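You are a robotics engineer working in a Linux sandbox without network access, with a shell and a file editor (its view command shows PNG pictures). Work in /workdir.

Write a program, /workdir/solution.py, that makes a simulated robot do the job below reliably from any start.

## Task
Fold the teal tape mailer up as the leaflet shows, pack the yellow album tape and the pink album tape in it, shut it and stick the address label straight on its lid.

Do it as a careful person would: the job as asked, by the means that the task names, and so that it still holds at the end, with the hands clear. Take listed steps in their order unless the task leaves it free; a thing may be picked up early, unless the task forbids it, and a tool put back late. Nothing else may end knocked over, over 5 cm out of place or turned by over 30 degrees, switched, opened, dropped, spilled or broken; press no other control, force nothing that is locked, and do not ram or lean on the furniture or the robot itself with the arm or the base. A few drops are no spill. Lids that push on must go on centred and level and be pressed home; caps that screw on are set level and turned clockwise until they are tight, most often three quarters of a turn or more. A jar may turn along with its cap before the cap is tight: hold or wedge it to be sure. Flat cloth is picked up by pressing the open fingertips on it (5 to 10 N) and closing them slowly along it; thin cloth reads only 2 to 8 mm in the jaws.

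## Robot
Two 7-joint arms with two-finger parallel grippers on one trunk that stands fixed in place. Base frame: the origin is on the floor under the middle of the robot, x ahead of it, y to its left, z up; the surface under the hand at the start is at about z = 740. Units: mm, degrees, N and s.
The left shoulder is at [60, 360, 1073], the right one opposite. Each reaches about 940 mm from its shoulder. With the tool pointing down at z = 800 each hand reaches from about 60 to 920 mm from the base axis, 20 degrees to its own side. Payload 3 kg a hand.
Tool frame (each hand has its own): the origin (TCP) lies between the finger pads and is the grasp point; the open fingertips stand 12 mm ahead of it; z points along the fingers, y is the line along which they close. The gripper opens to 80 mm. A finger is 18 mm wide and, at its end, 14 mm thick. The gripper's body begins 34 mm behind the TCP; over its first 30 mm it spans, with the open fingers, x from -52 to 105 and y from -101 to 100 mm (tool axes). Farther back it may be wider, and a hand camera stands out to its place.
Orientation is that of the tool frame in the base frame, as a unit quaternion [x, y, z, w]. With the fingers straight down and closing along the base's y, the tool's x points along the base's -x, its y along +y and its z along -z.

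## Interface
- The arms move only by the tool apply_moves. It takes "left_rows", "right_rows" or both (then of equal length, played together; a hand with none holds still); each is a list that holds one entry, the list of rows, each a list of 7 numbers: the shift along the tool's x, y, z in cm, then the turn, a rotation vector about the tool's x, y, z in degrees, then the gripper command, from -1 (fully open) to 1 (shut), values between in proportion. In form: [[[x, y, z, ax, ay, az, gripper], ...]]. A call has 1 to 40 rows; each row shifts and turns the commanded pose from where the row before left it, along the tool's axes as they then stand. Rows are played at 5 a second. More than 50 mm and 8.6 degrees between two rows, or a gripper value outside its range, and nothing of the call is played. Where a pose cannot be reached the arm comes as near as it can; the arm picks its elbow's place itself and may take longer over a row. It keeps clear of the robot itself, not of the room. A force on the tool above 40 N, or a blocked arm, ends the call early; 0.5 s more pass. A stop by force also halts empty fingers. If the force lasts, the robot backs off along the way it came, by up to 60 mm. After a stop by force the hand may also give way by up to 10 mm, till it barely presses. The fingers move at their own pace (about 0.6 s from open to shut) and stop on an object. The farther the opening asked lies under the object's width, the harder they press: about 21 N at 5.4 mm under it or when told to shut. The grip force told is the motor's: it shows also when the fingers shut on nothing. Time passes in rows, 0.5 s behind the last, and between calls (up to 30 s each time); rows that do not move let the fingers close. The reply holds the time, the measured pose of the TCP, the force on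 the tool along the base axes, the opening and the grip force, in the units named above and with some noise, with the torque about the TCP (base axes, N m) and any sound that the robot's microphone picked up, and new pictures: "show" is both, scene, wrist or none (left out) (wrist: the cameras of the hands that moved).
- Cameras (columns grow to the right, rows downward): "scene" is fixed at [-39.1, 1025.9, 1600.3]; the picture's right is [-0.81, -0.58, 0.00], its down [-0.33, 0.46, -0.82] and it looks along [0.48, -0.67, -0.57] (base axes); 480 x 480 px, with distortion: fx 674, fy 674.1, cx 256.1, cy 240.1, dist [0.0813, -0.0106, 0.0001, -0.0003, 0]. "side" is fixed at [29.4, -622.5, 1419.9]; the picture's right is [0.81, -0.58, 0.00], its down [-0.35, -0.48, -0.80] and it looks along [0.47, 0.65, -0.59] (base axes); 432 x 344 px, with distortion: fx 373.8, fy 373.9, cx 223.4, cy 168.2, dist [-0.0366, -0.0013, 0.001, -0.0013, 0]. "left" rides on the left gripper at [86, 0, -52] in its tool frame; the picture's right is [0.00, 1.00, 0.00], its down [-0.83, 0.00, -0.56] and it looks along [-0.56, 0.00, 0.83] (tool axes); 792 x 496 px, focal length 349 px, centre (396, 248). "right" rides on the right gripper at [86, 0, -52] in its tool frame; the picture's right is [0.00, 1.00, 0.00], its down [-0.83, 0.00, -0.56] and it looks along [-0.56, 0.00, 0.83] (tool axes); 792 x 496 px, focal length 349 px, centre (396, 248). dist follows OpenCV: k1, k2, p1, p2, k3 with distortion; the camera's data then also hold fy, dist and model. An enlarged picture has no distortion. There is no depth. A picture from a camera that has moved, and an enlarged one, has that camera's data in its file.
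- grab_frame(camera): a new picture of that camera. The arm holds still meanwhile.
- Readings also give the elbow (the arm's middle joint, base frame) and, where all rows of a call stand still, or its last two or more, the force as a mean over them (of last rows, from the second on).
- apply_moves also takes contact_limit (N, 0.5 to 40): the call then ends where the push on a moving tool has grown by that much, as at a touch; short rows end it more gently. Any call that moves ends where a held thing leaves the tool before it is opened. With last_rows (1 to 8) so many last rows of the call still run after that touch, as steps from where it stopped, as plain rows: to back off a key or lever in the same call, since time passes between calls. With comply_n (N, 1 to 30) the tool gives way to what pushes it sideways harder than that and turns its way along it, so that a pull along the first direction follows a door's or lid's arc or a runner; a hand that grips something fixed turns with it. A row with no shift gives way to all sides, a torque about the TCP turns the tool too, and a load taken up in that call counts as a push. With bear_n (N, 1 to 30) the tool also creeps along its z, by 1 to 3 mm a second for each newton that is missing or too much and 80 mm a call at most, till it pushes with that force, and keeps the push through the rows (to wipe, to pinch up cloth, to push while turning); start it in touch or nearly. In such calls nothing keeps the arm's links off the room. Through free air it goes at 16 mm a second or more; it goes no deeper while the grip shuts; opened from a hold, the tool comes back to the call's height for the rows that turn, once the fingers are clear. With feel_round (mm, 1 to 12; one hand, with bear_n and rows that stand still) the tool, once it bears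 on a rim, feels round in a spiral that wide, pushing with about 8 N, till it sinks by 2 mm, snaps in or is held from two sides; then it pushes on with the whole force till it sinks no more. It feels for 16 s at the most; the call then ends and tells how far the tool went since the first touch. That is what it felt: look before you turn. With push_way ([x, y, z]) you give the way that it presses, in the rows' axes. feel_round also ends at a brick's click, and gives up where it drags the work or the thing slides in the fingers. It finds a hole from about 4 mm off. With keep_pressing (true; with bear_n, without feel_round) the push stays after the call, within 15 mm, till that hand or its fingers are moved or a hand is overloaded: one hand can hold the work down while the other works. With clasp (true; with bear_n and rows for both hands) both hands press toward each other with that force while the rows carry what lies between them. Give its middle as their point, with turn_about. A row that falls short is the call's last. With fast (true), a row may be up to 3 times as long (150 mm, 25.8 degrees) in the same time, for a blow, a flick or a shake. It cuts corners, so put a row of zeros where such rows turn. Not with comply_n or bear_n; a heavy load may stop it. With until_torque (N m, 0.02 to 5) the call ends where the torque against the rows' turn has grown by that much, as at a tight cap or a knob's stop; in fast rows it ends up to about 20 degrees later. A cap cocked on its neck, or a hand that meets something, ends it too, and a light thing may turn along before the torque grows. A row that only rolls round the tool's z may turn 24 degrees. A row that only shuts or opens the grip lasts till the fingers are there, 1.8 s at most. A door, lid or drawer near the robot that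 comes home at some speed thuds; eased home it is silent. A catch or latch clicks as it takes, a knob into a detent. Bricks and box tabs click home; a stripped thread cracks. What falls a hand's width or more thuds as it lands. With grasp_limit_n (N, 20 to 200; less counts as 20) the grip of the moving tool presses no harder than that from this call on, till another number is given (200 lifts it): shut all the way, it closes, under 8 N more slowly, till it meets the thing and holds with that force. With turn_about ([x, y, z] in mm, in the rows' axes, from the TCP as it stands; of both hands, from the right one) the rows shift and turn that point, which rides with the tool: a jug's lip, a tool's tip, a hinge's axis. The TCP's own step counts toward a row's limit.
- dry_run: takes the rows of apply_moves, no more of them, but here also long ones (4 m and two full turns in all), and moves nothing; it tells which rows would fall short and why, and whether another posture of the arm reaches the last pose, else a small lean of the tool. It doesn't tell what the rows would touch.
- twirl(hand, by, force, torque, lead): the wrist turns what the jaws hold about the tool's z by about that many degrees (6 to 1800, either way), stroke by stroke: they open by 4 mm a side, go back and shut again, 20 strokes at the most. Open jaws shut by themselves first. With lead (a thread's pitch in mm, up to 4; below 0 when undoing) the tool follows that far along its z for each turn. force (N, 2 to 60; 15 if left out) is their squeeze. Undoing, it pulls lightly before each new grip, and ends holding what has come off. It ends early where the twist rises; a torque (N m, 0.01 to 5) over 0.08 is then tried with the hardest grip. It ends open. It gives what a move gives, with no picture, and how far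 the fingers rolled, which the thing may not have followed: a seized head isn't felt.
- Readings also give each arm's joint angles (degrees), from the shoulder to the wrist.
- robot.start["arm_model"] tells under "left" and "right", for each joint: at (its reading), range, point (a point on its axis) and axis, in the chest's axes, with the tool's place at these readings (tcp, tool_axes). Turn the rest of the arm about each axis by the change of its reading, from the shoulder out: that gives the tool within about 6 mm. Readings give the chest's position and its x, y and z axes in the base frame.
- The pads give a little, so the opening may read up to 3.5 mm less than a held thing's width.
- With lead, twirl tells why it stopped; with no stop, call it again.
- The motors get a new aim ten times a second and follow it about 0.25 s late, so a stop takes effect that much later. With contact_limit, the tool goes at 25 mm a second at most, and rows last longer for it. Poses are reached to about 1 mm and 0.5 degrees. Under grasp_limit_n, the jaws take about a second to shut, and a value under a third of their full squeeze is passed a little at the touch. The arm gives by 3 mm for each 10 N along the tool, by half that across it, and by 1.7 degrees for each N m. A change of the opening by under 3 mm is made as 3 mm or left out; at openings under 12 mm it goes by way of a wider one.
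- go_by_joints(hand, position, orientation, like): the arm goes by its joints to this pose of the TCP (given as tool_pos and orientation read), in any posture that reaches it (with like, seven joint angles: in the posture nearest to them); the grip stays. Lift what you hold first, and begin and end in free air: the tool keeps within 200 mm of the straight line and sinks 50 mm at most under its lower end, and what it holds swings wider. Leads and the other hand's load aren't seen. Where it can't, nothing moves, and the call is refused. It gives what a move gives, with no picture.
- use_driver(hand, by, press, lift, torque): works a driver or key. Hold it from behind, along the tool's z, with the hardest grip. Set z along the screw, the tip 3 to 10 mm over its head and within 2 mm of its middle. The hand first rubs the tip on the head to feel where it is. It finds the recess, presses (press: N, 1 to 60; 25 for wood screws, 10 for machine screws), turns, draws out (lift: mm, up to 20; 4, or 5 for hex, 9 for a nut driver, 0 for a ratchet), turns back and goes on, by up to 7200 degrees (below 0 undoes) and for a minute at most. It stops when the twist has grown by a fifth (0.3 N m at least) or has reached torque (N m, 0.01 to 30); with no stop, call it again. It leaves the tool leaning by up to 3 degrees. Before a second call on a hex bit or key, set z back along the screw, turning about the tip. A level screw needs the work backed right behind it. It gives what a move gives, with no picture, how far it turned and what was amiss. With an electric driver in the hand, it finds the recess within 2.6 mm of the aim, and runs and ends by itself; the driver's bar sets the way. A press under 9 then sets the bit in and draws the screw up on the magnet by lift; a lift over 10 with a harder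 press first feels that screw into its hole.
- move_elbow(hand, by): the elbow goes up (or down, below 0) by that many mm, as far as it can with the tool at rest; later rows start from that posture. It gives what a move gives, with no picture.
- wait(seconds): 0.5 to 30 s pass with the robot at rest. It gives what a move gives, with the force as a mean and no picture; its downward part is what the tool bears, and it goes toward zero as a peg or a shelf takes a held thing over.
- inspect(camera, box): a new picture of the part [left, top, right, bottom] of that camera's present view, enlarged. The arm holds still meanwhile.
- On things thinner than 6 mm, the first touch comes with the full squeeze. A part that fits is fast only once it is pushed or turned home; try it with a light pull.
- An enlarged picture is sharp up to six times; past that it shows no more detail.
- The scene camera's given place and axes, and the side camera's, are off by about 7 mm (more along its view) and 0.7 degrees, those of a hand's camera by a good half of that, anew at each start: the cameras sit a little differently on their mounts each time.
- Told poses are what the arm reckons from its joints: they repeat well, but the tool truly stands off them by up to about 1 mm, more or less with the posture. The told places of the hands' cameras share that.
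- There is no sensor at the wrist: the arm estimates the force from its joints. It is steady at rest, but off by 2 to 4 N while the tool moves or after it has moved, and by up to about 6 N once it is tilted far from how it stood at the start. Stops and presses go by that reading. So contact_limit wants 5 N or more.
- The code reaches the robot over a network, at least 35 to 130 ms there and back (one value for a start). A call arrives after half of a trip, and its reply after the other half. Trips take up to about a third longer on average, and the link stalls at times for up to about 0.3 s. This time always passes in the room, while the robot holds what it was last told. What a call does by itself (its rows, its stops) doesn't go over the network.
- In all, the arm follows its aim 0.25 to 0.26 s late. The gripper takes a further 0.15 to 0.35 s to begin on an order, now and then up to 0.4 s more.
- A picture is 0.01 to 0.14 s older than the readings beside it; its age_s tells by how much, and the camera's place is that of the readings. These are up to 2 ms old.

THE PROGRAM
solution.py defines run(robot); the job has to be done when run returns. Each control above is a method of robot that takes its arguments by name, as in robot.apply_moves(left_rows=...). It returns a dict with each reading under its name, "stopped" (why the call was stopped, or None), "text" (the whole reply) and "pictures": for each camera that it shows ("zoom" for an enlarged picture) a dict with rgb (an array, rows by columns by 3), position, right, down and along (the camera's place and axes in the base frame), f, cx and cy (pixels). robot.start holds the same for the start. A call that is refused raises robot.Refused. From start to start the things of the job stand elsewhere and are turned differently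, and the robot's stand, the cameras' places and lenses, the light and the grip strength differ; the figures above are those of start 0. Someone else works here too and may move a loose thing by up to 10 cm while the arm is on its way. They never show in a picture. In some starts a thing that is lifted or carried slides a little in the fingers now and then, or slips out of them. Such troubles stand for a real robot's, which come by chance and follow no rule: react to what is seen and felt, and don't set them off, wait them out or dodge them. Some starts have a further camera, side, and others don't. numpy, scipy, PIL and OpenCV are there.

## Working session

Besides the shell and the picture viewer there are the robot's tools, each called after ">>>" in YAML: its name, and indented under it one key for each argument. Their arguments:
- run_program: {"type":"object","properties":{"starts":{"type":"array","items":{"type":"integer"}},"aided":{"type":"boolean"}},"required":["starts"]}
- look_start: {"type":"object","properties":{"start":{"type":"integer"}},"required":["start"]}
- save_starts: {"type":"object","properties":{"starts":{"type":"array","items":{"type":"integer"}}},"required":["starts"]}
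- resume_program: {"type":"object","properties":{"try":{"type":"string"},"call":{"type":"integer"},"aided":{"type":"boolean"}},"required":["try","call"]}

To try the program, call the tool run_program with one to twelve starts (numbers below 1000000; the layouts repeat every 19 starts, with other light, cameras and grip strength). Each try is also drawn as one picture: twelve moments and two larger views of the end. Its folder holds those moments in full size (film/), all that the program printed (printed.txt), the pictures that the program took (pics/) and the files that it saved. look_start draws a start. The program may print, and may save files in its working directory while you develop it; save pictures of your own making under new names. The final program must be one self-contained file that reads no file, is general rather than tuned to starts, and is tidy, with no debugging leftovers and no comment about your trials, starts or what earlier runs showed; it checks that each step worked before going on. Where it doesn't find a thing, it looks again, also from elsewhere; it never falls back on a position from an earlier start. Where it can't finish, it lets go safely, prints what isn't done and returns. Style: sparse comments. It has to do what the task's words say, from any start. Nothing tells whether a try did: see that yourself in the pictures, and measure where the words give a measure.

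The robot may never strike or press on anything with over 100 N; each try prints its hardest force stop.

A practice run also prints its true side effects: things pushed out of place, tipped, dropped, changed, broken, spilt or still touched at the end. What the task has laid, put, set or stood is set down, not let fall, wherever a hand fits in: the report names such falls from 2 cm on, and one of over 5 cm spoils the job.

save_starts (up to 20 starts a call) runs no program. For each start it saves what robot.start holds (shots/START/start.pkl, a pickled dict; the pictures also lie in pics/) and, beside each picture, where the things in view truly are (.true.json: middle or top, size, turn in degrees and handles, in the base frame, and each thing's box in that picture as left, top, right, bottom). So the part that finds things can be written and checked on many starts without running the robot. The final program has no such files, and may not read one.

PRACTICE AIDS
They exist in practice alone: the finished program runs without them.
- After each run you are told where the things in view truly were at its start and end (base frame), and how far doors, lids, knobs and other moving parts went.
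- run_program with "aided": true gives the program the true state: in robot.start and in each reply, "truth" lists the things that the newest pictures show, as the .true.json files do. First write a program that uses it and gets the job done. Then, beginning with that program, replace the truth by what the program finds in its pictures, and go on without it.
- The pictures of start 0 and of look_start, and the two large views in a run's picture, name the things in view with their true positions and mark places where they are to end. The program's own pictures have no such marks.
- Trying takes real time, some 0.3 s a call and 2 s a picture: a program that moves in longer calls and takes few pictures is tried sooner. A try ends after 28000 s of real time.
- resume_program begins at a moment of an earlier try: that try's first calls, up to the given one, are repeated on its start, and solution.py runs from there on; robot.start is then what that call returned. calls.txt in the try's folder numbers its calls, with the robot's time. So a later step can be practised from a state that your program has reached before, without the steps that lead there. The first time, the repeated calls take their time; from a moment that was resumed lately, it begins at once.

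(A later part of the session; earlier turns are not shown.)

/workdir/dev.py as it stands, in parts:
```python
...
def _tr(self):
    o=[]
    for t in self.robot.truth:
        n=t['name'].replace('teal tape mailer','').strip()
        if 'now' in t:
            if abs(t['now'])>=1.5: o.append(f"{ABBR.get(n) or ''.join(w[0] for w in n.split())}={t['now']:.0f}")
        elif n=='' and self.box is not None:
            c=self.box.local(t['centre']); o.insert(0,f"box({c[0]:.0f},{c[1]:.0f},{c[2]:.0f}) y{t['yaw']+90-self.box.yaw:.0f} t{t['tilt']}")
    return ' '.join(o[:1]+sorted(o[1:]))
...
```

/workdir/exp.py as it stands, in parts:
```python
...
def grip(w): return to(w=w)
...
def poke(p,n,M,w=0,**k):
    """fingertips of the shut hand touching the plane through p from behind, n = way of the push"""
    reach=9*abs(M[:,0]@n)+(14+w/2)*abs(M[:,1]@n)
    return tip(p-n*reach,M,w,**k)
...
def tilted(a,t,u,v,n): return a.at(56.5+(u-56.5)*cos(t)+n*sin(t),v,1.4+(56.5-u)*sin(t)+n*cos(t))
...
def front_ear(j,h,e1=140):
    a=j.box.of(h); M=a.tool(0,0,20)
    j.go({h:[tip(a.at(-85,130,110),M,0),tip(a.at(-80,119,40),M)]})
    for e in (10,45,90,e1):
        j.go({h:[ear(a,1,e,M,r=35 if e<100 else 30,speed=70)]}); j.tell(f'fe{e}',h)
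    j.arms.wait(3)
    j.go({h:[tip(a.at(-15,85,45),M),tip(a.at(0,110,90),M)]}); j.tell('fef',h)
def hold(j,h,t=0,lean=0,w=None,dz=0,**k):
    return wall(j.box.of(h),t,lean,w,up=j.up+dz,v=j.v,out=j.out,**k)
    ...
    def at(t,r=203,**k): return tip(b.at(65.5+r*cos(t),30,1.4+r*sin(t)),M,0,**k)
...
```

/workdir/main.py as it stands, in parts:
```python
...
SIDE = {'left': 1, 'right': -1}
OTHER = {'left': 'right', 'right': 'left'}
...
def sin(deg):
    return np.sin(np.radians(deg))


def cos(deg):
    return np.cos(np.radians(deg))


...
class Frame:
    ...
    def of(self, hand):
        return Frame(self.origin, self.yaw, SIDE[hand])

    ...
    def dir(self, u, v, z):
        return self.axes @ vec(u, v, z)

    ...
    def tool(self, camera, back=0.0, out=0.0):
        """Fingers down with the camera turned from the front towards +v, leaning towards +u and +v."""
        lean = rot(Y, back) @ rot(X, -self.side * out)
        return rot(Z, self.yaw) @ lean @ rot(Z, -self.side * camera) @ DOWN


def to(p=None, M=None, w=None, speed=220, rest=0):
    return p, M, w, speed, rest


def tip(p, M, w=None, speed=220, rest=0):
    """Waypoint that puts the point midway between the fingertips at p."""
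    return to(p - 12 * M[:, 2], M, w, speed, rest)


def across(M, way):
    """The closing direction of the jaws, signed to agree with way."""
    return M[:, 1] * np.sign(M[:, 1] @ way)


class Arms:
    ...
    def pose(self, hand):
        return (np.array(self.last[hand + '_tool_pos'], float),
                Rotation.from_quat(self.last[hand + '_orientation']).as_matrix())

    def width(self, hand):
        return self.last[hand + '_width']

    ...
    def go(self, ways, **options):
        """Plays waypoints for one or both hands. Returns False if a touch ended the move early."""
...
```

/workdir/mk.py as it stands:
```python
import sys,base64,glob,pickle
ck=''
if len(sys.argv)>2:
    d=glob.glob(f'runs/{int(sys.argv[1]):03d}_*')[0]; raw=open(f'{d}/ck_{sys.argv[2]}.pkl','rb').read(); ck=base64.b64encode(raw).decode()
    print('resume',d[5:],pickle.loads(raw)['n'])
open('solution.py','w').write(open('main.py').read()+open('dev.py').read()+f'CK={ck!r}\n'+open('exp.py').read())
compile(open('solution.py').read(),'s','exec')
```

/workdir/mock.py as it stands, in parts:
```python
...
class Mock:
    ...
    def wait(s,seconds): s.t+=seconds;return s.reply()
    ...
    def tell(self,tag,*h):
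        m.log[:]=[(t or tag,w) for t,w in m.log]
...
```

>>> resume_program:
  try: "046_start0"
  call: 101
  aided: true

```text
start 0: the program ran to its end; ended at 188 s after 6 calls; force stops 0; side effects: tape mailer front is still touched; picture: runs/049_start0/film.png
truly, at the start (base frame, mm): teal tape mailer middle [568.0, 45.0, 741.0], turned -91.0 degrees; yellow album tape middle [468.0, -349.0, 783.0], turned -136.0 degrees; teal tape mailer inside top [572.0, 45.0, 743.0], turned -91.0 degrees; pink album tape middle [516.0, -400.0, 783.0], turned -136.0 degrees; address label middle [470.0, 382.0, 815.0], turned -85.0 degrees; teal tape mailer left wall top middle [572.0, 198.0, 741.0], turned to 0.0 degrees (shut 90.0, open 0.0); teal tape mailer left outer wall middle [571.0, 164.0, 741.0], turned to -0.0 degrees (shut 90.0, open 0.0); teal tape mailer left inner wall middle [573.0, 231.0, 741.0], turned to 0.0 degrees (shut 90.0, open 0.0); teal tape mailer left back ear middle [657.0, 153.0, 741.0], turned to 0.0 degrees (shut 90.0, open 0.0); teal tape mailer left front ear middle [485.0, 156.0, 741.0], turned to -0.0 degrees (shut 90.0, open 0.0); tape holder middle [492.0, -375.0, 751.0], turned -136.0 degrees; teal tape mailer left lid wing middle [744.0, 140.0, 741.0], turned to 0.0 degrees (shut 90.0, open 0.0); mailer leaflet middle [766.0, 390.0, 873.0], turned -88.0 degrees; teal tape mailer back wall middle [656.0, 43.0, 741.0], turned to -0.0 degrees (shut 90.0, open 0.0); label feeder middle [508.0, 385.0, 777.0], turned -85.0 degrees; teal tape mailer front wall middle [482.0, 47.0, 741.0], turned to 0.0 degrees (shut 90.0, open 0.0)
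truly, at the end (base frame, mm): teal tape mailer middle [471.0, 27.0, 742.0], turned -90.0 degrees; yellow album tape middle [468.0, -349.0, 783.0], turned -136.0 degrees; teal tape mailer inside top [475.0, 27.0, 744.0], turned -90.0 degrees; pink album tape middle [516.0, -400.0, 783.0], turned -136.0 degrees; address label middle [470.0, 382.0, 815.0], turned -85.0 degrees; teal tape mailer left front ear middle [412.0, 136.0, 772.0], turned to 0.0 degrees (shut 90.0, open 0.0); teal tape mailer right wall top middle [472.0, -58.0, 804.0], turned to 73.0 degrees (shut 90.0, open 0.0); teal tape mailer right lid wing middle [530.0, -73.0, 858.0], turned to -0.8 degrees (shut 90.0, open 0.0); teal tape mailer right inner wall middle [472.0, -55.0, 775.0], turned to 106.0 degrees (shut 90.0, open 0.0); teal tape mailer right outer wall middle [472.0, -62.0, 773.0], turned to 89.8 degrees (shut 90.0, open 0.0); teal tape mailer front wall middle [412.0, 26.0, 773.0], turned to 84.8 degrees (shut 90.0, open 0.0); teal tape mailer right front ear middle [438.0, -59.0, 774.0], turned to 89.5 degrees (shut 90.0, open 0.0); teal tape mailer right back ear middle [504.0, -58.0, 771.0], turned to 89.5 degrees (shut 90.0, open 0.0); teal tape mailer left outer wall middle [471.0, 146.0, 743.0], turned to 0.7 degrees (shut 90.0, open 0.0); teal tape mailer left back ear middle [504.0, 119.0, 771.0], turned to 74.0 degrees (shut 90.0, open 0.0); teal tape mailer left wall top middle [470.0, 180.0, 743.0], turned to -0.0 degrees (shut 90.0, open 0.0)
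truly, parts that move: teal tape mailer left wall top turns from 90 (shut) to 0 (open) degrees: 0 at the start, 0 to 0 on the way, -0 at the end; teal tape mailer left outer wall turns from 90 (shut) to 0 (open) degrees: -0 at the start, -0 to 0.8 on the way, 0.7 at the end; teal tape mailer left inner wall turns from 90 (shut) to 0 (open) degrees: 0 at the start, 0 to 0 on the way, 0 at the end; teal tape mailer left back ear turns from 90 (shut) to 0 (open) degrees: 0 at the start, 0 to 80 on the way, 74 at the end; teal tape mailer left front ear turns from 90 (shut) to 0 (open) degrees: -0 at the start, -0 to -0 on the way, 0 at the end; teal tape mailer left lid wing turns from 90 (shut) to 0 (open) degrees: 0 at the start, 0 to 0 on the way, 0 at the end; teal tape mailer back wall turns from 90 (shut) to 0 (open) degrees: -0 at the start, -0 to 91 on the way, 90.8 at the end; teal tape mailer front wall turns from 90 (shut) to 0 (open) degrees: 0 at the start, 0 to 91.4 on the way, 84.8 at the end
lean3 #102 t180 L(-54.3,69.4,24.1) F(5,-4,-1) w2.9 R(-0.1,-84.3,19.9) F(-6,-1,18) w10.1 box(3,0,2) y1 t0 bw=91 fw=91 lbe=74 rbe=90 rfe=90 riw=109 row=90 rwt=70
    [('right outer wall', 89.9), ('right inner wall', 109.0), ('right wall top', 69.5), ('front wall', 91.4), ('back wall', 91.0)]
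lean0 #103 t181 L(-55.5,70.1,24.5) F(4,-3,-0) w2.9 R(-0.3,-84.0,20.1) F(-6,-0,18) w9.2 box(3,1,2) y1 t0 bw=91 fw=89 lbe=74 rbe=90 rfe=90 riw=110 row=90 rwt=70
    [('right outer wall', 90.0), ('right inner wall', 110.2), ('right wall top', 69.9), ('front wall', 88.9), ('back wall', 90.9)]
lean-2 #104 t182 L(-56.6,69.8,24.8) F(3,-0,-1) w2.9 R(-0.1,-84.1,20.0) F(-5,-1,18) w9.2 box(3,1,2) y1 t0 bw=91 fw=87 lbe=74 rbe=90 rfe=90 riw=109 row=90 rwt=71
    [('right outer wall', 90.0), ('right inner wall', 109.2), ('right wall top', 70.9), ('front wall', 86.7), ('back wall', 90.9)]
lean-4 #105 t183 L(-57.1,69.8,24.3) F(2,1,1) w2.9 R(-0.0,-84.1,19.9) F(-4,-1,18) w9.2 box(3,1,2) y1 t0 bw=91 fw=85 lbe=74 rbe=90 rfe=90 riw=108 row=90 rwt=72
    [('right outer wall', 90.0), ('right inner wall', 108.3), ('right wall top', 71.8), ('front wall', 85.0), ('back wall', 90.9)]
z10 #106 t184 L(-57.1,69.8,24.3) F(2,2,1) w2.9 R(-0.1,-84.1,19.8) F(-4,-3,27) w9.4 box(3,1,2) y1 t0 bw=91 fw=85 lbe=74 rbe=90 rfe=90 riw=107 row=90 rwt=73
    [('right outer wall', 90.0), ('right inner wall', 107.3), ('right wall top', 72.9), ('front wall', 84.9), ('back wall', 90.8)]
up #107 t188 R(0.3,-85.3,88.5) F(1,-2,-1) w40.3 box(1,0,2) y0 t1 fw=85 lbe=74 rbe=90 rfe=90 riw=106 row=90 rwt=73
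```

```bash
cd /workdir
cat > e1.py <<'E'
def experiment(j):
    A,B='left','right'; a,b=j.box.of(A),j.box.of(B); M=b.tool(0)
    def t(tag):
        j.tell(tag,B); print('   ',[(x['name'][17:],x['now']) for x in j.robot.truth if 'now' in x and 'left' not in x['name'] and 'wall' in x['name']],[l for l in j.arms.last['text'].split('\n') if not l.startswith(('left','right','chest','clock'))][:3])
    j.robot.n=107
    j.arms.aim={h:j.arms.pose(h) for h in SIDE}; j.arms.gap[B]=40
    j.go({A:[hold(j,A,0,0,speed=10,rest=2)]}); t('lean0')
    j.go({B:[tip(b.at(0,85,26),M,30,speed=80)]})
    for z in (18,14,11,8):
        j.go({B:[tip(b.at(0,85,z),M,speed=10,rest=2)]}); t(f'z{z}')
    j.go({B:[to(w=0,rest=5)]}); t('sq')
    j.go({B:[grip(40),to(rest=2),tip(b.at(0,85,90),M,speed=80)]}); t('up')
    j.mark('first')
E
cat s1.py s2.py s3.py e1.py > exp.py; python3 mk.py 46 pressed; tail -5 runs/049*/calls.txt | cut -c1-200
```

```text
resume 046_start0 101
103 181.0 s apply_moves
104 182.2 s apply_moves
105 183.3 s apply_moves
106 184.3 s apply_moves
107 188.1 s apply_moves
```

>>> resume_program:
  try: "049_start0"
  call: 107
  aided: true

```text
start 0: the program ran to its end; ended at 203 s after 8 calls; force stops 0; side effects: tape mailer front is still touched; picture: runs/050_start0/film.png
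truly, at the start (base frame, mm): teal tape mailer middle [568.0, 45.0, 741.0], turned -91.0 degrees; yellow album tape middle [468.0, -349.0, 783.0], turned -136.0 degrees; teal tape mailer inside top [572.0, 45.0, 743.0], turned -91.0 degrees; pink album tape middle [516.0, -400.0, 783.0], turned -136.0 degrees; address label middle [470.0, 382.0, 815.0], turned -85.0 degrees; teal tape mailer left wall top middle [572.0, 198.0, 741.0], turned to 0.0 degrees (shut 90.0, open 0.0); teal tape mailer left outer wall middle [571.0, 164.0, 741.0], turned to -0.0 degrees (shut 90.0, open 0.0); teal tape mailer left inner wall middle [573.0, 231.0, 741.0], turned to 0.0 degrees (shut 90.0, open 0.0); teal tape mailer left back ear middle [657.0, 153.0, 741.0], turned to 0.0 degrees (shut 90.0, open 0.0); teal tape mailer left front ear middle [485.0, 156.0, 741.0], turned to -0.0 degrees (shut 90.0, open 0.0); tape holder middle [492.0, -375.0, 751.0], turned -136.0 degrees; teal tape mailer left lid wing middle [744.0, 140.0, 741.0], turned to 0.0 degrees (shut 90.0, open 0.0); mailer leaflet middle [766.0, 390.0, 873.0], turned -88.0 degrees; teal tape mailer back wall middle [656.0, 43.0, 741.0], turned to -0.0 degrees (shut 90.0, open 0.0); label feeder middle [508.0, 385.0, 777.0], turned -85.0 degrees; teal tape mailer front wall middle [482.0, 47.0, 741.0], turned to 0.0 degrees (shut 90.0, open 0.0)
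truly, at the end (base frame, mm): teal tape mailer middle [470.0, 27.0, 742.0], turned -90.0 degrees; yellow album tape middle [468.0, -349.0, 783.0], turned -136.0 degrees; teal tape mailer inside top [474.0, 27.0, 743.0], turned -90.0 degrees; pink album tape middle [516.0, -400.0, 783.0], turned -136.0 degrees; address label middle [470.0, 382.0, 815.0], turned -85.0 degrees; teal tape mailer left front ear middle [414.0, 136.0, 771.0], turned to 0.0 degrees (shut 90.0, open 0.0); teal tape mailer right wall top middle [471.0, -59.0, 803.0], turned to 89.3 degrees (shut 90.0, open 0.0); teal tape mailer right lid wing middle [532.0, -73.0, 858.0], turned to -0.8 degrees (shut 90.0, open 0.0); teal tape mailer right inner wall middle [470.0, -55.0, 773.0], turned to 90.0 degrees (shut 90.0, open 0.0); teal tape mailer right outer wall middle [470.0, -62.0, 772.0], turned to 89.5 degrees (shut 90.0, open 0.0); teal tape mailer front wall middle [414.0, 26.0, 772.0], turned to 89.5 degrees (shut 90.0, open 0.0); teal tape mailer right front ear middle [439.0, -59.0, 771.0], turned to 89.5 degrees (shut 90.0, open 0.0); teal tape mailer right back ear middle [503.0, -59.0, 772.0], turned to 89.5 degrees (shut 90.0, open 0.0); teal tape mailer left outer wall middle [470.0, 146.0, 742.0], turned to 0.6 degrees (shut 90.0, open 0.0); teal tape mailer left back ear middle [504.0, 118.0, 772.0], turned to 74.0 degrees (shut 90.0, open 0.0); teal tape mailer left wall top middle [470.0, 179.0, 743.0], turned to -0.0 degrees (shut 90.0, open 0.0)
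truly, parts that move: teal tape mailer left wall top turns from 90 (shut) to 0 (open) degrees: 0 at the start, 0 to 0 on the way, -0 at the end; teal tape mailer left outer wall turns from 90 (shut) to 0 (open) degrees: -0 at the start, -0 to 0.8 on the way, 0.6 at the end; teal tape mailer left inner wall turns from 90 (shut) to 0 (open) degrees: 0 at the start, 0 to 0 on the way, 0 at the end; teal tape mailer left back ear turns from 90 (shut) to 0 (open) degrees: 0 at the start, 0 to 79.7 on the way, 74 at the end; teal tape mailer left front ear turns from 90 (shut) to 0 (open) degrees: -0 at the start, -0 to -0 on the way, 0 at the end; teal tape mailer left lid wing turns from 90 (shut) to 0 (open) degrees: 0 at the start, 0 to 0 on the way, 0 at the end; teal tape mailer back wall turns from 90 (shut) to 0 (open) degrees: -0 at the start, -0 to 91 on the way, 87.3 at the end; teal tape mailer front wall turns from 90 (shut) to 0 (open) degrees: 0 at the start, 0 to 91.4 on the way, 89.5 at the end
lean0 #108 t190 R(0.3,-85.1,88.8) F(1,-1,-1) w40.3 box(1,0,2) y0 t0 fw=89 lbe=74 rbe=90 rfe=90 riw=106 row=90 rwt=73
    [('right wall top', 72.9), ('right inner wall', 106.1), ('right outer wall', 89.8), ('front wall', 89.2)] []
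z18 #110 t193 R(-0.2,-83.9,19.8) F(0,-3,2) w30.2 box(1,0,2) y0 t0 bw=83 fw=89 lbe=74 rbe=90 rfe=90 riw=106 row=90 rwt=73
    [('right inner wall', 106.1), ('right outer wall', 90.2), ('right wall top', 73.0), ('front wall', 89.3), ('back wall', 82.9)] []
z14 #111 t194 R(-0.0,-83.4,18.9) F(-2,-3,11) w30.2 box(1,0,2) y0 t0 bw=83 fw=89 lbe=74 rbe=90 rfe=90 riw=100 row=90 rwt=79
    [('right inner wall', 100.2), ('right outer wall', 90.4), ('right wall top', 79.0), ('front wall', 89.3), ('back wall', 83.2)] []
z11 #112 t195 R(0.1,-83.0,18.4) F(-2,-4,19) w30.2 box(1,0,2) y0 t0 bw=84 fw=89 lbe=74 rbe=90 rfe=90 riw=98 row=90 rwt=83 heard: click, click
    [('right inner wall', 97.5), ('right outer wall', 90.4), ('right wall top', 82.8), ('front wall', 89.3), ('back wall', 83.5)] ['heard: click, click']
z8 #113 t197 R(0.3,-82.6,17.8) F(-3,-5,24) w30.2 box(1,0,2) y0 t0 bw=84 fw=89 lbe=74 rbe=90 rfe=90 riw=92 row=90 rwt=88
    [('right inner wall', 91.9), ('right outer wall', 90.4), ('right wall top', 88.5), ('front wall', 89.3), ('back wall', 84.0)] []
sq #114 t199 R(0.4,-84.3,17.6) F(-4,-9,26) w9.5 box(1,0,2) y0 t0 bw=87 fw=89 lbe=74 rbe=90 rfe=90 riw=90 row=90 rwt=91
    [('right outer wall', 90.4), ('right inner wall', 89.9), ('right wall top', 90.6), ('front wall', 89.3), ('back wall', 87.3)] []
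up #115 t203 R(-0.5,-84.4,90.2) F(-0,-0,-1) w40.5 box(0,0,2) y0 t0 fw=90 lbe=74 rbe=90 rfe=90 riw=90 row=90 rwt=89
    [('right wall top', 89.3), ('right inner wall', 90.0), ('right outer wall', 89.5), ('front wall', 89.5)] []
[ck first #115]
```

```bash
cd /workdir
cat > s4.py <<'E'
def anchor(j,h,up=23,v=69,out=22,lean=-3):
    a=j.box.of(h); j.up,j.v,j.out=up,v,out
    j.go({h:[tip(a.at(-56.5,v+30,110),a.tool(90,0,out),24),hold(j,h,dz=45),hold(j,h,lean=lean,speed=80),to(w=0,rest=3)]}); j.tell('pinch',h)
def leave(j,h):
    b=j.box.of(h)
    j.go({h:[grip(18),to(rest=1),to(j.arms.aim[h][0]-65*j.arms.aim[h][1][:,2]),tip(b.at(-70,130,120),b.tool(0,0,20),0)]}); j.tell('left',h)
def lift(j,A,t=35,sag=25):
    B=OTHER[A]; a,b=j.box.of(A),j.box.of(B)
    def peg(th,out,d=18,r=112,**k):
        M=a.tool(10,-25,out); P=tilted(a,t,-52,88+r*cos(th),r*sin(th)); n=tilted(a,t,0,-sin(th),cos(th))-tilted(a,t,0,0,0)
        n-=M[:,2]*(n@M[:,2]); n/=np.linalg.norm(n)
        return poke(P+d*M[:,2]-2*n,n,M,**k)
    M=a.tool(10,-25,0)
    j.go({A:[tip(a.at(-90,200,90),M,0)],B:[hold(j,B,0,-sag,speed=70)]+[hold(j,B,tt,tt-sag,speed=70) for tt in (t/2,t)]}); j.tell('tilt',A,B)
    j.go({A:[peg(-5,0,-15),peg(-4,0,speed=80)]})
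    for th,o in ((10,0),(25,5),(45,15),(65,20),(80,20),(92,20),(100,20)):
        j.go({A:[peg(th,o,speed=70)]}); j.tell(f'l{th}',A)
    j.arms.wait(2)
    j.go({A:[peg(70,20),peg(45,15),peg(40,15,-20)]})
    j.go({A:[tip(a.at(-60,205,110),a.tool(0,0,10))],B:[hold(j,B,tt,tt-sag,dz=-2*(tt==0),speed=70) for tt in (t/2,3,0)]}); j.tell('flat',A,B)
def roll(j,A,u=0):
    B=OTHER[A]; a=j.box.of(A); M=a.tool(0)
    def inner(v,z,w,out,**k):
        M=a.tool(0,0,out); return tip(a.at(u,v,z)+(w/2+7)*across(M,a.dir(0,1,0)),M,w,**k)
    j.go({A:[inner(205,100,0,10),inner(195,68,0,10),inner(160,88,0,10,speed=100),inner(125,96,0,10,speed=80),inner(100,96,36,10,speed=60),inner(77,92,36,10,speed=50)]}); j.tell('r90',A)
    for v,z,w,o in ((68,80,36,5),(65,67,36,0),(54,56,38,0),(48,46,39,0),(52,38,33,0),(57,32,27,0)):
        j.go({A:[inner(v,z,w,o,speed=40)]}); j.tell(f'v{v}',A)
    j.go({A:[tip(a.at(u,85,25),M,16,speed=20),to(w=0,rest=3)]}); j.tell('sq',A)
    j.go({B:[hold(j,B,0,-1,dz=-1,speed=10)]})
    j.go({A:[tip(a.at(u,85,14),M,speed=10,rest=3)]}); j.tell('press',A)
    j.go({A:[grip(20),tip(a.at(u,85,10),M,speed=10,rest=4)]}); j.tell('home',A)
    j.go({A:[tip(a.at(u,85,90),M,speed=80)]}); j.tell('up',A)
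E
cat > e1.py <<'E'
def experiment(j):
    A,B='left','right'; a,b=j.box.of(A),j.box.of(B)
    anchor(j,B,30,64,22); leave(j,A)
    front_ear(j,A,155)
    j.mark('p1')
    lift(j,A,sag=6)
    j.mark('p2')
    j.go({B:[hold(j,B,0,-1,dz=-2,speed=20)]})
    roll(j,A)
    j.mark('second')
E
cat s1.py s2.py s3.py s4.py e1.py > exp.py; python3 mk.py 50 first
```

```text
resume 050_start0 115
```

>>> resume_program:
  try: "050_start0"
  call: 115
  aided: true

```text
start 0: the program ran to its end; ended at 257 s after 32 calls; force stops 1, the hardest at 42 N; side effects: tape mailer front is still touched; tape mailer left side is still touched; tape mailer left inner is still touched; tape mailer right inner is still touched; picture: runs/051_start0/film.png
truly, at the start (base frame, mm): teal tape mailer middle [568.0, 45.0, 741.0], turned -91.0 degrees; yellow album tape middle [468.0, -349.0, 783.0], turned -136.0 degrees; teal tape mailer inside top [572.0, 45.0, 743.0], turned -91.0 degrees; pink album tape middle [516.0, -400.0, 783.0], turned -136.0 degrees; address label middle [470.0, 382.0, 815.0], turned -85.0 degrees; teal tape mailer left wall top middle [572.0, 198.0, 741.0], turned to 0.0 degrees (shut 90.0, open 0.0); teal tape mailer left outer wall middle [571.0, 164.0, 741.0], turned to -0.0 degrees (shut 90.0, open 0.0); teal tape mailer left inner wall middle [573.0, 231.0, 741.0], turned to 0.0 degrees (shut 90.0, open 0.0); teal tape mailer left back ear middle [657.0, 153.0, 741.0], turned to 0.0 degrees (shut 90.0, open 0.0); teal tape mailer left front ear middle [485.0, 156.0, 741.0], turned to -0.0 degrees (shut 90.0, open 0.0); tape holder middle [492.0, -375.0, 751.0], turned -136.0 degrees; teal tape mailer left lid wing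 middle [744.0, 140.0, 741.0], turned to 0.0 degrees (shut 90.0, open 0.0); mailer leaflet middle [766.0, 390.0, 873.0], turned -88.0 degrees; teal tape mailer back wall middle [656.0, 43.0, 741.0], turned to -0.0 degrees (shut 90.0, open 0.0); label feeder middle [508.0, 385.0, 777.0], turned -85.0 degrees; teal tape mailer front wall middle [482.0, 47.0, 741.0], turned to 0.0 degrees (shut 90.0, open 0.0)
truly, at the end (base frame, mm): teal tape mailer middle [470.0, 25.0, 742.0], turned -90.0 degrees; yellow album tape middle [468.0, -349.0, 783.0], turned -136.0 degrees; teal tape mailer inside top [474.0, 25.0, 743.0], turned -90.0 degrees; pink album tape middle [516.0, -400.0, 783.0], turned -136.0 degrees; address label middle [470.0, 382.0, 815.0], turned -85.0 degrees; teal tape mailer left outer wall middle [470.0, 114.0, 772.0], turned to 89.1 degrees (shut 90.0, open 0.0); teal tape mailer left wall top middle [470.0, 111.0, 802.0], turned to 94.1 degrees (shut 90.0, open 0.0); teal tape mailer left front ear middle [438.0, 110.0, 772.0], turned to 89.4 degrees (shut 90.0, open 0.0); teal tape mailer left back ear middle [503.0, 110.0, 772.0], turned to 89.4 degrees (shut 90.0, open 0.0); teal tape mailer right front ear middle [438.0, -60.0, 772.0], turned to 89.5 degrees (shut 90.0, open 0.0); teal tape mailer right inner wall middle [471.0, -57.0, 772.0], turned to 89.1 degrees (shut 90.0, open 0.0); teal tape mailer front wall middle [413.0, 25.0, 772.0], turned to 87.9 degrees (shut 90.0, open 0.0); teal tape mailer right outer wall middle [471.0, -64.0, 772.0], turned to 89.5 degrees (shut 90.0, open 0.0); teal tape mailer right wall top middle [471.0, -60.0, 803.0], turned to 90.2 degrees (shut 90.0, open 0.0); teal tape mailer right back ear middle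 [503.0, -60.0, 772.0], turned to 89.5 degrees (shut 90.0, open 0.0); teal tape mailer back wall middle [528.0, 25.0, 772.0], turned to 87.3 degrees (shut 90.0, open 0.0)
truly, parts that move: teal tape mailer left wall top turns from 90 (shut) to 0 (open) degrees: 0 at the start, 0 to 99.4 on the way, 94.1 at the end; teal tape mailer left outer wall turns from 90 (shut) to 0 (open) degrees: -0 at the start, -0 to 90.4 on the way, 89.1 at the end; teal tape mailer left inner wall turns from 90 (shut) to 0 (open) degrees: 0 at the start, 0 to 0 on the way, 0 at the end; teal tape mailer left back ear turns from 90 (shut) to 0 (open) degrees: 0 at the start, 0 to 90.1 on the way, 89.4 at the end; teal tape mailer left front ear turns from 90 (shut) to 0 (open) degrees: -0 at the start, -0 to 156.7 on the way, 89.4 at the end; teal tape mailer left lid wing turns from 90 (shut) to 0 (open) degrees: 0 at the start, -6.1 to 0 on the way, -6.1 at the end; teal tape mailer back wall turns from 90 (shut) to 0 (open) degrees: -0 at the start, -0 to 88.9 on the way, 87.3 at the end; teal tape mailer front wall turns from 90 (shut) to 0 (open) degrees: 0 at the start, 0 to 89.5 on the way, 87.9 at the end
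=14 lwt=5 rbe=90 rfe=90 riw=90 row=90 rwt=89
l45 #129 t232 L(11.4,176.2,103.7) F(-3,1,1) w0.0 box(15,-4,37) y-3 t32 bw=86 fw=88 lbe=78 lfe=89 low=32 lwt=8 rbe=90 rfe=90 riw=90 row=90 rwt=89
l65 #130 t233 L(28.9,144.9,122.7) F(-2,2,1) w0.0 box(14,-4,36) y-2 t32 bw=86 fw=87 lbe=85 lfe=89 llw=-6 low=56 lwt=7 rbe=90 rfe=90 riw=90 row=90 rwt=89
l80 #131 t234 L(38.1,118.4,130.9) F(-3,-0,3) w0.0 box(13,-3,37) y-1 t32 bw=87 fw=87 lbe=87 lfe=89 llw=-6 low=73 lwt=6 rbe=90 rfe=90 riw=90 row=90 rwt=89
l92 #132 t235 L(41.5,94.3,133.7) F(-1,0,2) w0.0 box(13,-3,37) y-1 t32 bw=87 fw=87 lbe=89 lfe=89 llw=-6 low=87 lwt=6 rbe=90 rfe=90 riw=90 row=90 rwt=89
l100 #133 t236 L(42.6,78.2,133.0) F(-2,6,1) w0.0 box(14,-3,38) y-2 t32 bw=87 fw=87 lbe=90 lfe=90 llw=-6 low=90 lwt=21 rbe=90 rfe=90 riw=90 row=90 rwt=89
flat #136 t242 L(-60.3,205.2,109.2) F(0,0,1) w0.0 R(-60.8,-61.7,33.8) F(1,2,12) w2.9 box(-1,-1,6) y1 t3 bw=87 fw=87 lfe=89 low=46 lwt=8 rbe=90 rfe=90 riw=90 row=90 rwt=89
[ck p2 #136]
r90 #138 t246 L(-0.0,102.0,86.6) F(1,4,2) w35.3 box(0,-2,4) y0 t2 fw=88 lbe=90 lfe=90 llw=-6 low=90 lwt=22 rbe=90 rfe=90 riw=90 row=90 rwt=89
v68 #139 t247 L(0.3,93.2,77.7) F(0,2,4) w35.8 box(1,-3,3) y0 t1 fw=88 lbe=90 lfe=90 llw=-6 low=90 lwt=49 rbe=90 rfe=90 riw=90 row=90 rwt=89
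v65 #140 t248 L(0.1,90.0,67.2) F(-2,-1,5) w36.1 box(1,-3,2) y0 t0 fw=88 lbe=90 lfe=90 llw=-6 low=90 lwt=78 rbe=90 rfe=90 riw=90 row=90 rwt=89
v54 #141 t249 L(0.2,80.3,56.8) F(-2,1,6) w38.8 box(1,-3,2) y0 t0 bw=87 fw=88 lbe=90 lfe=90 llw=-6 low=90 lwt=99 rbe=90 rfe=90 riw=90 row=90 rwt=90
v48 #142 t250 L(-0.3,74.5,46.1) F(-1,1,5) w39.1 box(1,-3,2) y0 t0 bw=87 fw=88 lbe=90 lfe=90 llw=-6 low=90 lwt=99 rbe=90 rfe=90 riw=90 row=90 rwt=90
v52 #143 t252 L(-0.0,74.9,37.9) F(-1,-1,5) w33.3 box(1,-3,2) y0 t0 bw=87 fw=88 lbe=90 lfe=90 llw=-6 low=90 lwt=99 rbe=90 rfe=90 riw=89 row=90 rwt=90
v57 #144 t253 L(-0.5,77.5,31.6) F(1,-2,4) w27.9 box(1,-3,2) y0 t0 bw=87 fw=88 lbe=90 lfe=90 llw=-6 low=90 lwt=99 rbe=90 rfe=90 riw=89 row=90 rwt=90
sq #145 t255 L(-0.6,78.0,30.5) F(-2,-14,15) w19.9 box(0,-2,1) y0 t0 bw=87 fw=88 lbe=89 lfe=89 llw=-6 low=89 lwt=97 rbe=90 rfe=90 riw=89 row=90 rwt=90
FAILED stopped in row 6 (left hand): the force on the tool passed its limit at 42 N (the readings are from after the stop); the commanded pose is now the measured one
fail #147 t257 L(-0.4,78.2,30.6) F(0,-0,3) w19.2 R(-58.0,-61.1,33.5) F(2,2,-2) w2.9 box(0,-2,2) y0 t0 bw=87 fw=88 lbe=89 lfe=89 llw=-6 low=89 lwt=94 rbe=90 rfe=90 riw=89 row=90 rwt=90
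```

```bash
cd /workdir; head -8 runs/051*/printed.txt | cut -c1-170
```

```text
pinch #116 t208 R(-59.2,-61.5,33.4) F(0,4,7) w3.4 box(-1,-3,2) y-1 t0 bw=88 fw=90 lbe=74 rbe=90 rfe=90 riw=90 row=90 rwt=90
left #117 t213 L(-69.8,129.7,119.7) F(-1,1,1) w0.0 box(-1,-4,3) y-1 t1 bw=88 fw=89 llw=-6 rbe=90 rfe=90 riw=90 row=90 rwt=90
fe10 #119 t215 L(-63.6,120.6,39.3) F(-1,-1,1) w0.0 box(0,-4,3) y-1 t1 bw=88 fw=89 lbe=74 lfe=4 rbe=90 rfe=90 riw=90 row=90 rwt=90
fe45 #120 t216 L(-44.3,120.7,39.2) F(-2,-1,1) w0.0 box(5,-8,4) y-4 t1 bw=88 fw=89 lbe=74 lfe=19 llw=-6 rbe=90 rfe=90 riw=90 row=90 rwt=89
fe90 #121 t217 L(-21.1,98.3,39.1) F(-2,0,2) w0.0 box(4,-8,3) y-3 t1 bw=88 fw=89 lbe=74 lfe=80 llw=-6 rbe=90 rfe=90 riw=90 row=90 rwt=89
fe155 #122 t218 L(-30.3,63.1,39.4) F(1,3,2) w0.0 box(2,-7,3) y-3 t2 bw=88 fw=89 lbe=74 lfe=157 llw=-6 rbe=90 rfe=90 riw=90 row=90 rwt=89
fef #124 t223 L(0.3,109.2,89.3) F(0,-2,1) w0.0 box(2,-7,4) y-2 t2 bw=88 fw=89 lbe=74 lfe=89 llw=-6 rbe=90 rfe=90 riw=90 row=90 rwt=89
[ck p1 #124]
```

```bash
cd /workdir
python3 - <<'E'
s=open('s4.py').read()
i=s.index('def roll')
s=s[:i]+'''def roll(j,A,u=0):
    B=OTHER[A]; a=j.box.of(A); M=a.tool(0)
    def inner(v,z,w,out,**k):
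        M=a.tool(0,0,out); return tip(a.at(u,v,z)+(w/2+7)*across(M,a.dir(0,1,0)),M,w,**k)
    j.go({A:[inner(205,100,0,10),inner(195,68,0,10),inner(160,88,0,10,speed=100),inner(125,108,0,5,speed=80),inner(97,114,30,0,speed=60),inner(71,110,54,0,speed=60)]}); j.tell('r90',A)
    for v,z,w,o in ((51,92,54,0),(37,68,54,0),(33,47,52,0),(41,33,44,0),(52,26,33,0)):
        j.go({A:[inner(v,z,w,o,speed=50)]}); j.tell(f'v{v}',A)
    j.go({A:[tip(a.at(u,83,26),M,18,speed=20)]}); j.tell('sq18',A)
    j.go({A:[tip(a.at(u,85,29),M,0,speed=8,rest=2)]}); j.tell('sq',A)
    if j.arms.width(A)>12: return
    j.go({B:[hold(j,B,0,-1,dz=-1,speed=10)]})
    j.go({A:[grip(14),tip(a.at(u,85,21),M,speed=30),to(w=0,rest=3),tip(a.at(u,85,15),M,speed=10,rest=3)]}); j.tell('press',A)
    j.go({A:[grip(20),tip(a.at(u,85,10),M,speed=10,rest=4)]}); j.tell('home',A)
    j.go({A:[tip(a.at(u,85,90),M,speed=80)]}); j.tell('up',A)
'''
open('s4.py','w').write(s)
E
sed -i 's/anchor(j,B,30,64,22)/anchor(j,B,40,56,25)/' e1.py
python3 - <<'E'
s=open('/workdir/dev.py').read()
s=s.replace("if abs(t['now'])>=1.5:","if abs(t['now'])>=1.5 and not (getattr(self,'quiet','') and n.startswith(self.quiet) and abs(t['now']-90)<2):")
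open('/workdir/dev.py','w').write(s)
E
sed -i "s/^    anchor(j,B/    j.quiet='right'; anchor(j,B/" e1.py
cat s1.py s2.py s3.py s4.py e1.py > exp.py; python3 mk.py 50 first
```

```text
resume 050_start0 115
```

>>> resume_program:
  try: "050_start0"
  call: 115
  aided: true

```text
start 0: the program ran to its end; ended at 254 s after 30 calls; force stops 0; side effects: tape mailer front is still touched; tape mailer left side is still touched; tape mailer left inner is still touched; picture: runs/052_start0/film.png
truly, at the start (base frame, mm): teal tape mailer middle [568.0, 45.0, 741.0], turned -91.0 degrees; yellow album tape middle [468.0, -349.0, 783.0], turned -136.0 degrees; teal tape mailer inside top [572.0, 45.0, 743.0], turned -91.0 degrees; pink album tape middle [516.0, -400.0, 783.0], turned -136.0 degrees; address label middle [470.0, 382.0, 815.0], turned -85.0 degrees; teal tape mailer left wall top middle [572.0, 198.0, 741.0], turned to 0.0 degrees (shut 90.0, open 0.0); teal tape mailer left outer wall middle [571.0, 164.0, 741.0], turned to -0.0 degrees (shut 90.0, open 0.0); teal tape mailer left inner wall middle [573.0, 231.0, 741.0], turned to 0.0 degrees (shut 90.0, open 0.0); teal tape mailer left back ear middle [657.0, 153.0, 741.0], turned to 0.0 degrees (shut 90.0, open 0.0); teal tape mailer left front ear middle [485.0, 156.0, 741.0], turned to -0.0 degrees (shut 90.0, open 0.0); tape holder middle [492.0, -375.0, 751.0], turned -136.0 degrees; teal tape mailer left lid wing middle [744.0, 140.0, 741.0], turned to 0.0 degrees (shut 90.0, open 0.0); mailer leaflet middle [766.0, 390.0, 873.0], turned -88.0 degrees; teal tape mailer back wall middle [656.0, 43.0, 741.0], turned to -0.0 degrees (shut 90.0, open 0.0); label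 feeder middle [508.0, 385.0, 777.0], turned -85.0 degrees; teal tape mailer front wall middle [482.0, 47.0, 741.0], turned to 0.0 degrees (shut 90.0, open 0.0)
truly, at the end (base frame, mm): teal tape mailer middle [470.0, 30.0, 743.0], turned -90.0 degrees; yellow album tape middle [468.0, -349.0, 783.0], turned -136.0 degrees; teal tape mailer inside top [474.0, 30.0, 745.0], turned -90.0 degrees; pink album tape middle [516.0, -400.0, 783.0], turned -136.0 degrees; address label middle [470.0, 382.0, 815.0], turned -85.0 degrees; teal tape mailer left outer wall middle [470.0, 118.0, 775.0], turned to 89.0 degrees (shut 90.0, open 0.0); teal tape mailer left wall top middle [470.0, 114.0, 806.0], turned to 80.6 degrees (shut 90.0, open 0.0); teal tape mailer left front ear middle [438.0, 114.0, 774.0], turned to 89.4 degrees (shut 90.0, open 0.0); teal tape mailer left back ear middle [502.0, 114.0, 775.0], turned to 89.4 degrees (shut 90.0, open 0.0); teal tape mailer right wall top middle [471.0, -57.0, 803.0], turned to 89.3 degrees (shut 90.0, open 0.0); teal tape mailer front wall middle [413.0, 29.0, 773.0], turned to 88.8 degrees (shut 90.0, open 0.0); teal tape mailer right inner wall middle [471.0, -52.0, 773.0], turned to 90.0 degrees (shut 90.0, open 0.0); teal tape mailer right outer wall middle [471.0, -59.0, 772.0], turned to 89.5 degrees (shut 90.0, open 0.0); teal tape mailer right back ear middle [503.0, -56.0, 772.0], turned to 89.5 degrees (shut 90.0, open 0.0); teal tape mailer back wall middle [528.0, 29.0, 774.0], turned to 87.6 degrees (shut 90.0, open 0.0); teal tape mailer left lid wing middle [533.0, 127.0, 861.0], turned to -6.1 degrees (shut 90.0, open 0.0)
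truly, parts that move: teal tape mailer left wall top turns from 90 (shut) to 0 (open) degrees: 0 at the start, 0 to 99.4 on the way, 80.6 at the end; teal tape mailer left outer wall turns from 90 (shut) to 0 (open) degrees: -0 at the start, -0 to 90.4 on the way, 89 at the end; teal tape mailer left inner wall turns from 90 (shut) to 0 (open) degrees: 0 at the start, 0 to 0 on the way, 0 at the end; teal tape mailer left back ear turns from 90 (shut) to 0 (open) degrees: 0 at the start, 0 to 90.1 on the way, 89.4 at the end; teal tape mailer left front ear turns from 90 (shut) to 0 (open) degrees: -0 at the start, -0 to 150.6 on the way, 89.4 at the end; teal tape mailer left lid wing turns from 90 (shut) to 0 (open) degrees: 0 at the start, -6.1 to 0 on the way, -6.1 at the end; teal tape mailer back wall turns from 90 (shut) to 0 (open) degrees: -0 at the start, -0 to 87.9 on the way, 87.6 at the end; teal tape mailer front wall turns from 90 (shut) to 0 (open) degrees: 0 at the start, 0 to 89.5 on the way, 88.8 at the end
) w0.0 box(0,-1,4) y0 t2 bw=88 fw=89 llw=-6
fe10 #119 t214 L(-62.9,120.1,39.5) F(-2,-1,1) w0.0 box(1,-2,4) y-1 t2 bw=88 fw=89 lbe=74 lfe=8
fe45 #120 t215 L(-44.2,120.9,39.3) F(-3,-1,1) w0.0 box(5,-6,2) y-5 t1 bw=88 fw=89 lbe=74 lfe=17
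fe90 #121 t217 L(-21.8,98.7,39.1) F(-2,1,2) w0.0 box(1,-1,3) y-1 t2 bw=88 fw=89 lbe=74 lfe=89 llw=-6
fe155 #122 t218 L(-29.7,63.6,39.3) F(-1,1,2) w0.0 box(0,-1,3) y0 t2 bw=88 fw=89 lbe=74 lfe=151 llw=-6
fef #124 t222 L(-0.3,110.2,89.7) F(-1,1,1) w0.0 box(0,0,3) y0 t2 fw=89 lbe=74 lfe=86 llw=-6
[ck p1 #124]
tilt #125 t225 L(-90.9,200.4,89.7) F(-0,-0,2) w0.0 R(-17.2,-55.1,102.0) F(0,-1,-2) w2.9 box(13,-1,38) y0 t30 bw=88 fw=89 lfe=85
l10 #127 t228 L(-23.8,200.6,58.4) F(-2,0,0) w0.0 box(14,-1,38) y0 t30 bw=88 fw=89 lbe=74 lfe=85 low=6 lwt=2
l25 #128 t229 L(-9.3,195.6,79.7) F(-2,-2,0) w0.0 box(15,0,39) y-1 t31 bw=88 fw=89 lbe=74 lfe=85 low=17 lwt=5
l45 #129 t230 L(12.4,176.0,104.8) F(-3,0,1) w0.0 box(15,0,38) y-2 t32 bw=86 fw=88 lbe=80 lfe=85 low=36 lwt=8
l65 #130 t231 L(29.3,145.1,123.2) F(-3,3,1) w0.0 box(13,0,38) y-1 t32 bw=86 fw=87 lbe=85 lfe=86 llw=-6 low=59 lwt=7
l80 #131 t232 L(38.3,117.7,131.0) F(-2,2,2) w0.0 box(13,1,38) y-1 t33 bw=87 fw=87 lbe=88 lfe=88 llw=-6 low=77 lwt=6
l92 #132 t233 L(42.0,94.4,134.4) F(-2,1,1) w0.0 box(13,1,38) y-1 t32 bw=87 fw=87 lbe=90 lfe=90 llw=-6 low=90 lwt=6
l100 #133 t234 L(42.8,78.7,133.9) F(-0,5,2) w0.0 box(14,1,39) y-1 t32 fw=87 lbe=90 lfe=90 llw=-6 low=90 lwt=29
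flat #136 t241 L(-59.0,205.0,110.4) F(-0,-1,1) w0.0 R(-60.9,-54.3,42.5) F(2,3,6) w2.9 box(0,2,7) y0 t3 bw=87 fw=87 lfe=86 low=47 lwt=12
[ck p2 #136]
r90 #138 t245 L(0.3,105.3,109.3) F(-1,3,1) w53.8 box(1,1,3) y0 t1 fw=89 lbe=90 lfe=90 llw=-6 low=90 lwt=23
v51 #139 t246 L(0.1,85.9,91.3) F(-2,3,2) w53.6 box(1,1,3) y0 t1 fw=89 lbe=90 lfe=90 llw=-6 low=90 lwt=49
v37 #140 t247 L(-0.1,71.5,67.3) F(0,1,4) w53.9 box(1,1,2) y0 t0 fw=89 lbe=90 lfe=90 llw=-6 low=90 lwt=78
v33 #141 t248 L(0.2,66.2,46.8) F(-0,-0,4) w51.0 box(0,0,1) y0 t0 bw=88 fw=89 lbe=90 lfe=90 llw=-6 low=90 lwt=99
v41 #142 t249 L(0.5,70.5,32.6) F(-1,-2,4) w44.0 box(0,0,1) y0 t0 bw=88 fw=89 lbe=90 lfe=90 llw=-6 low=90 lwt=99
v52 #143 t250 L(0.1,75.3,25.6) F(-2,-2,4) w33.3 box(0,0,1) y0 t0 bw=88 fw=89 lbe=90 lfe=90 llw=-6 low=90 lwt=99
sq18 #144 t252 L(-0.4,81.1,25.3) F(-2,-6,3) w21.7 box(0,2,2) y0 t0 bw=88 fw=89 lbe=89 lfe=89 llw=-6 low=89 lwt=95
sq #145 t254 L(-0.2,83.4,28.7) F(-2,-5,1) w16.9 box(0,3,3) y0 t1 bw=88 fw=89 lbe=89 lfe=89 llw=-6 low=89 lwt=81
[ck second #145]
```

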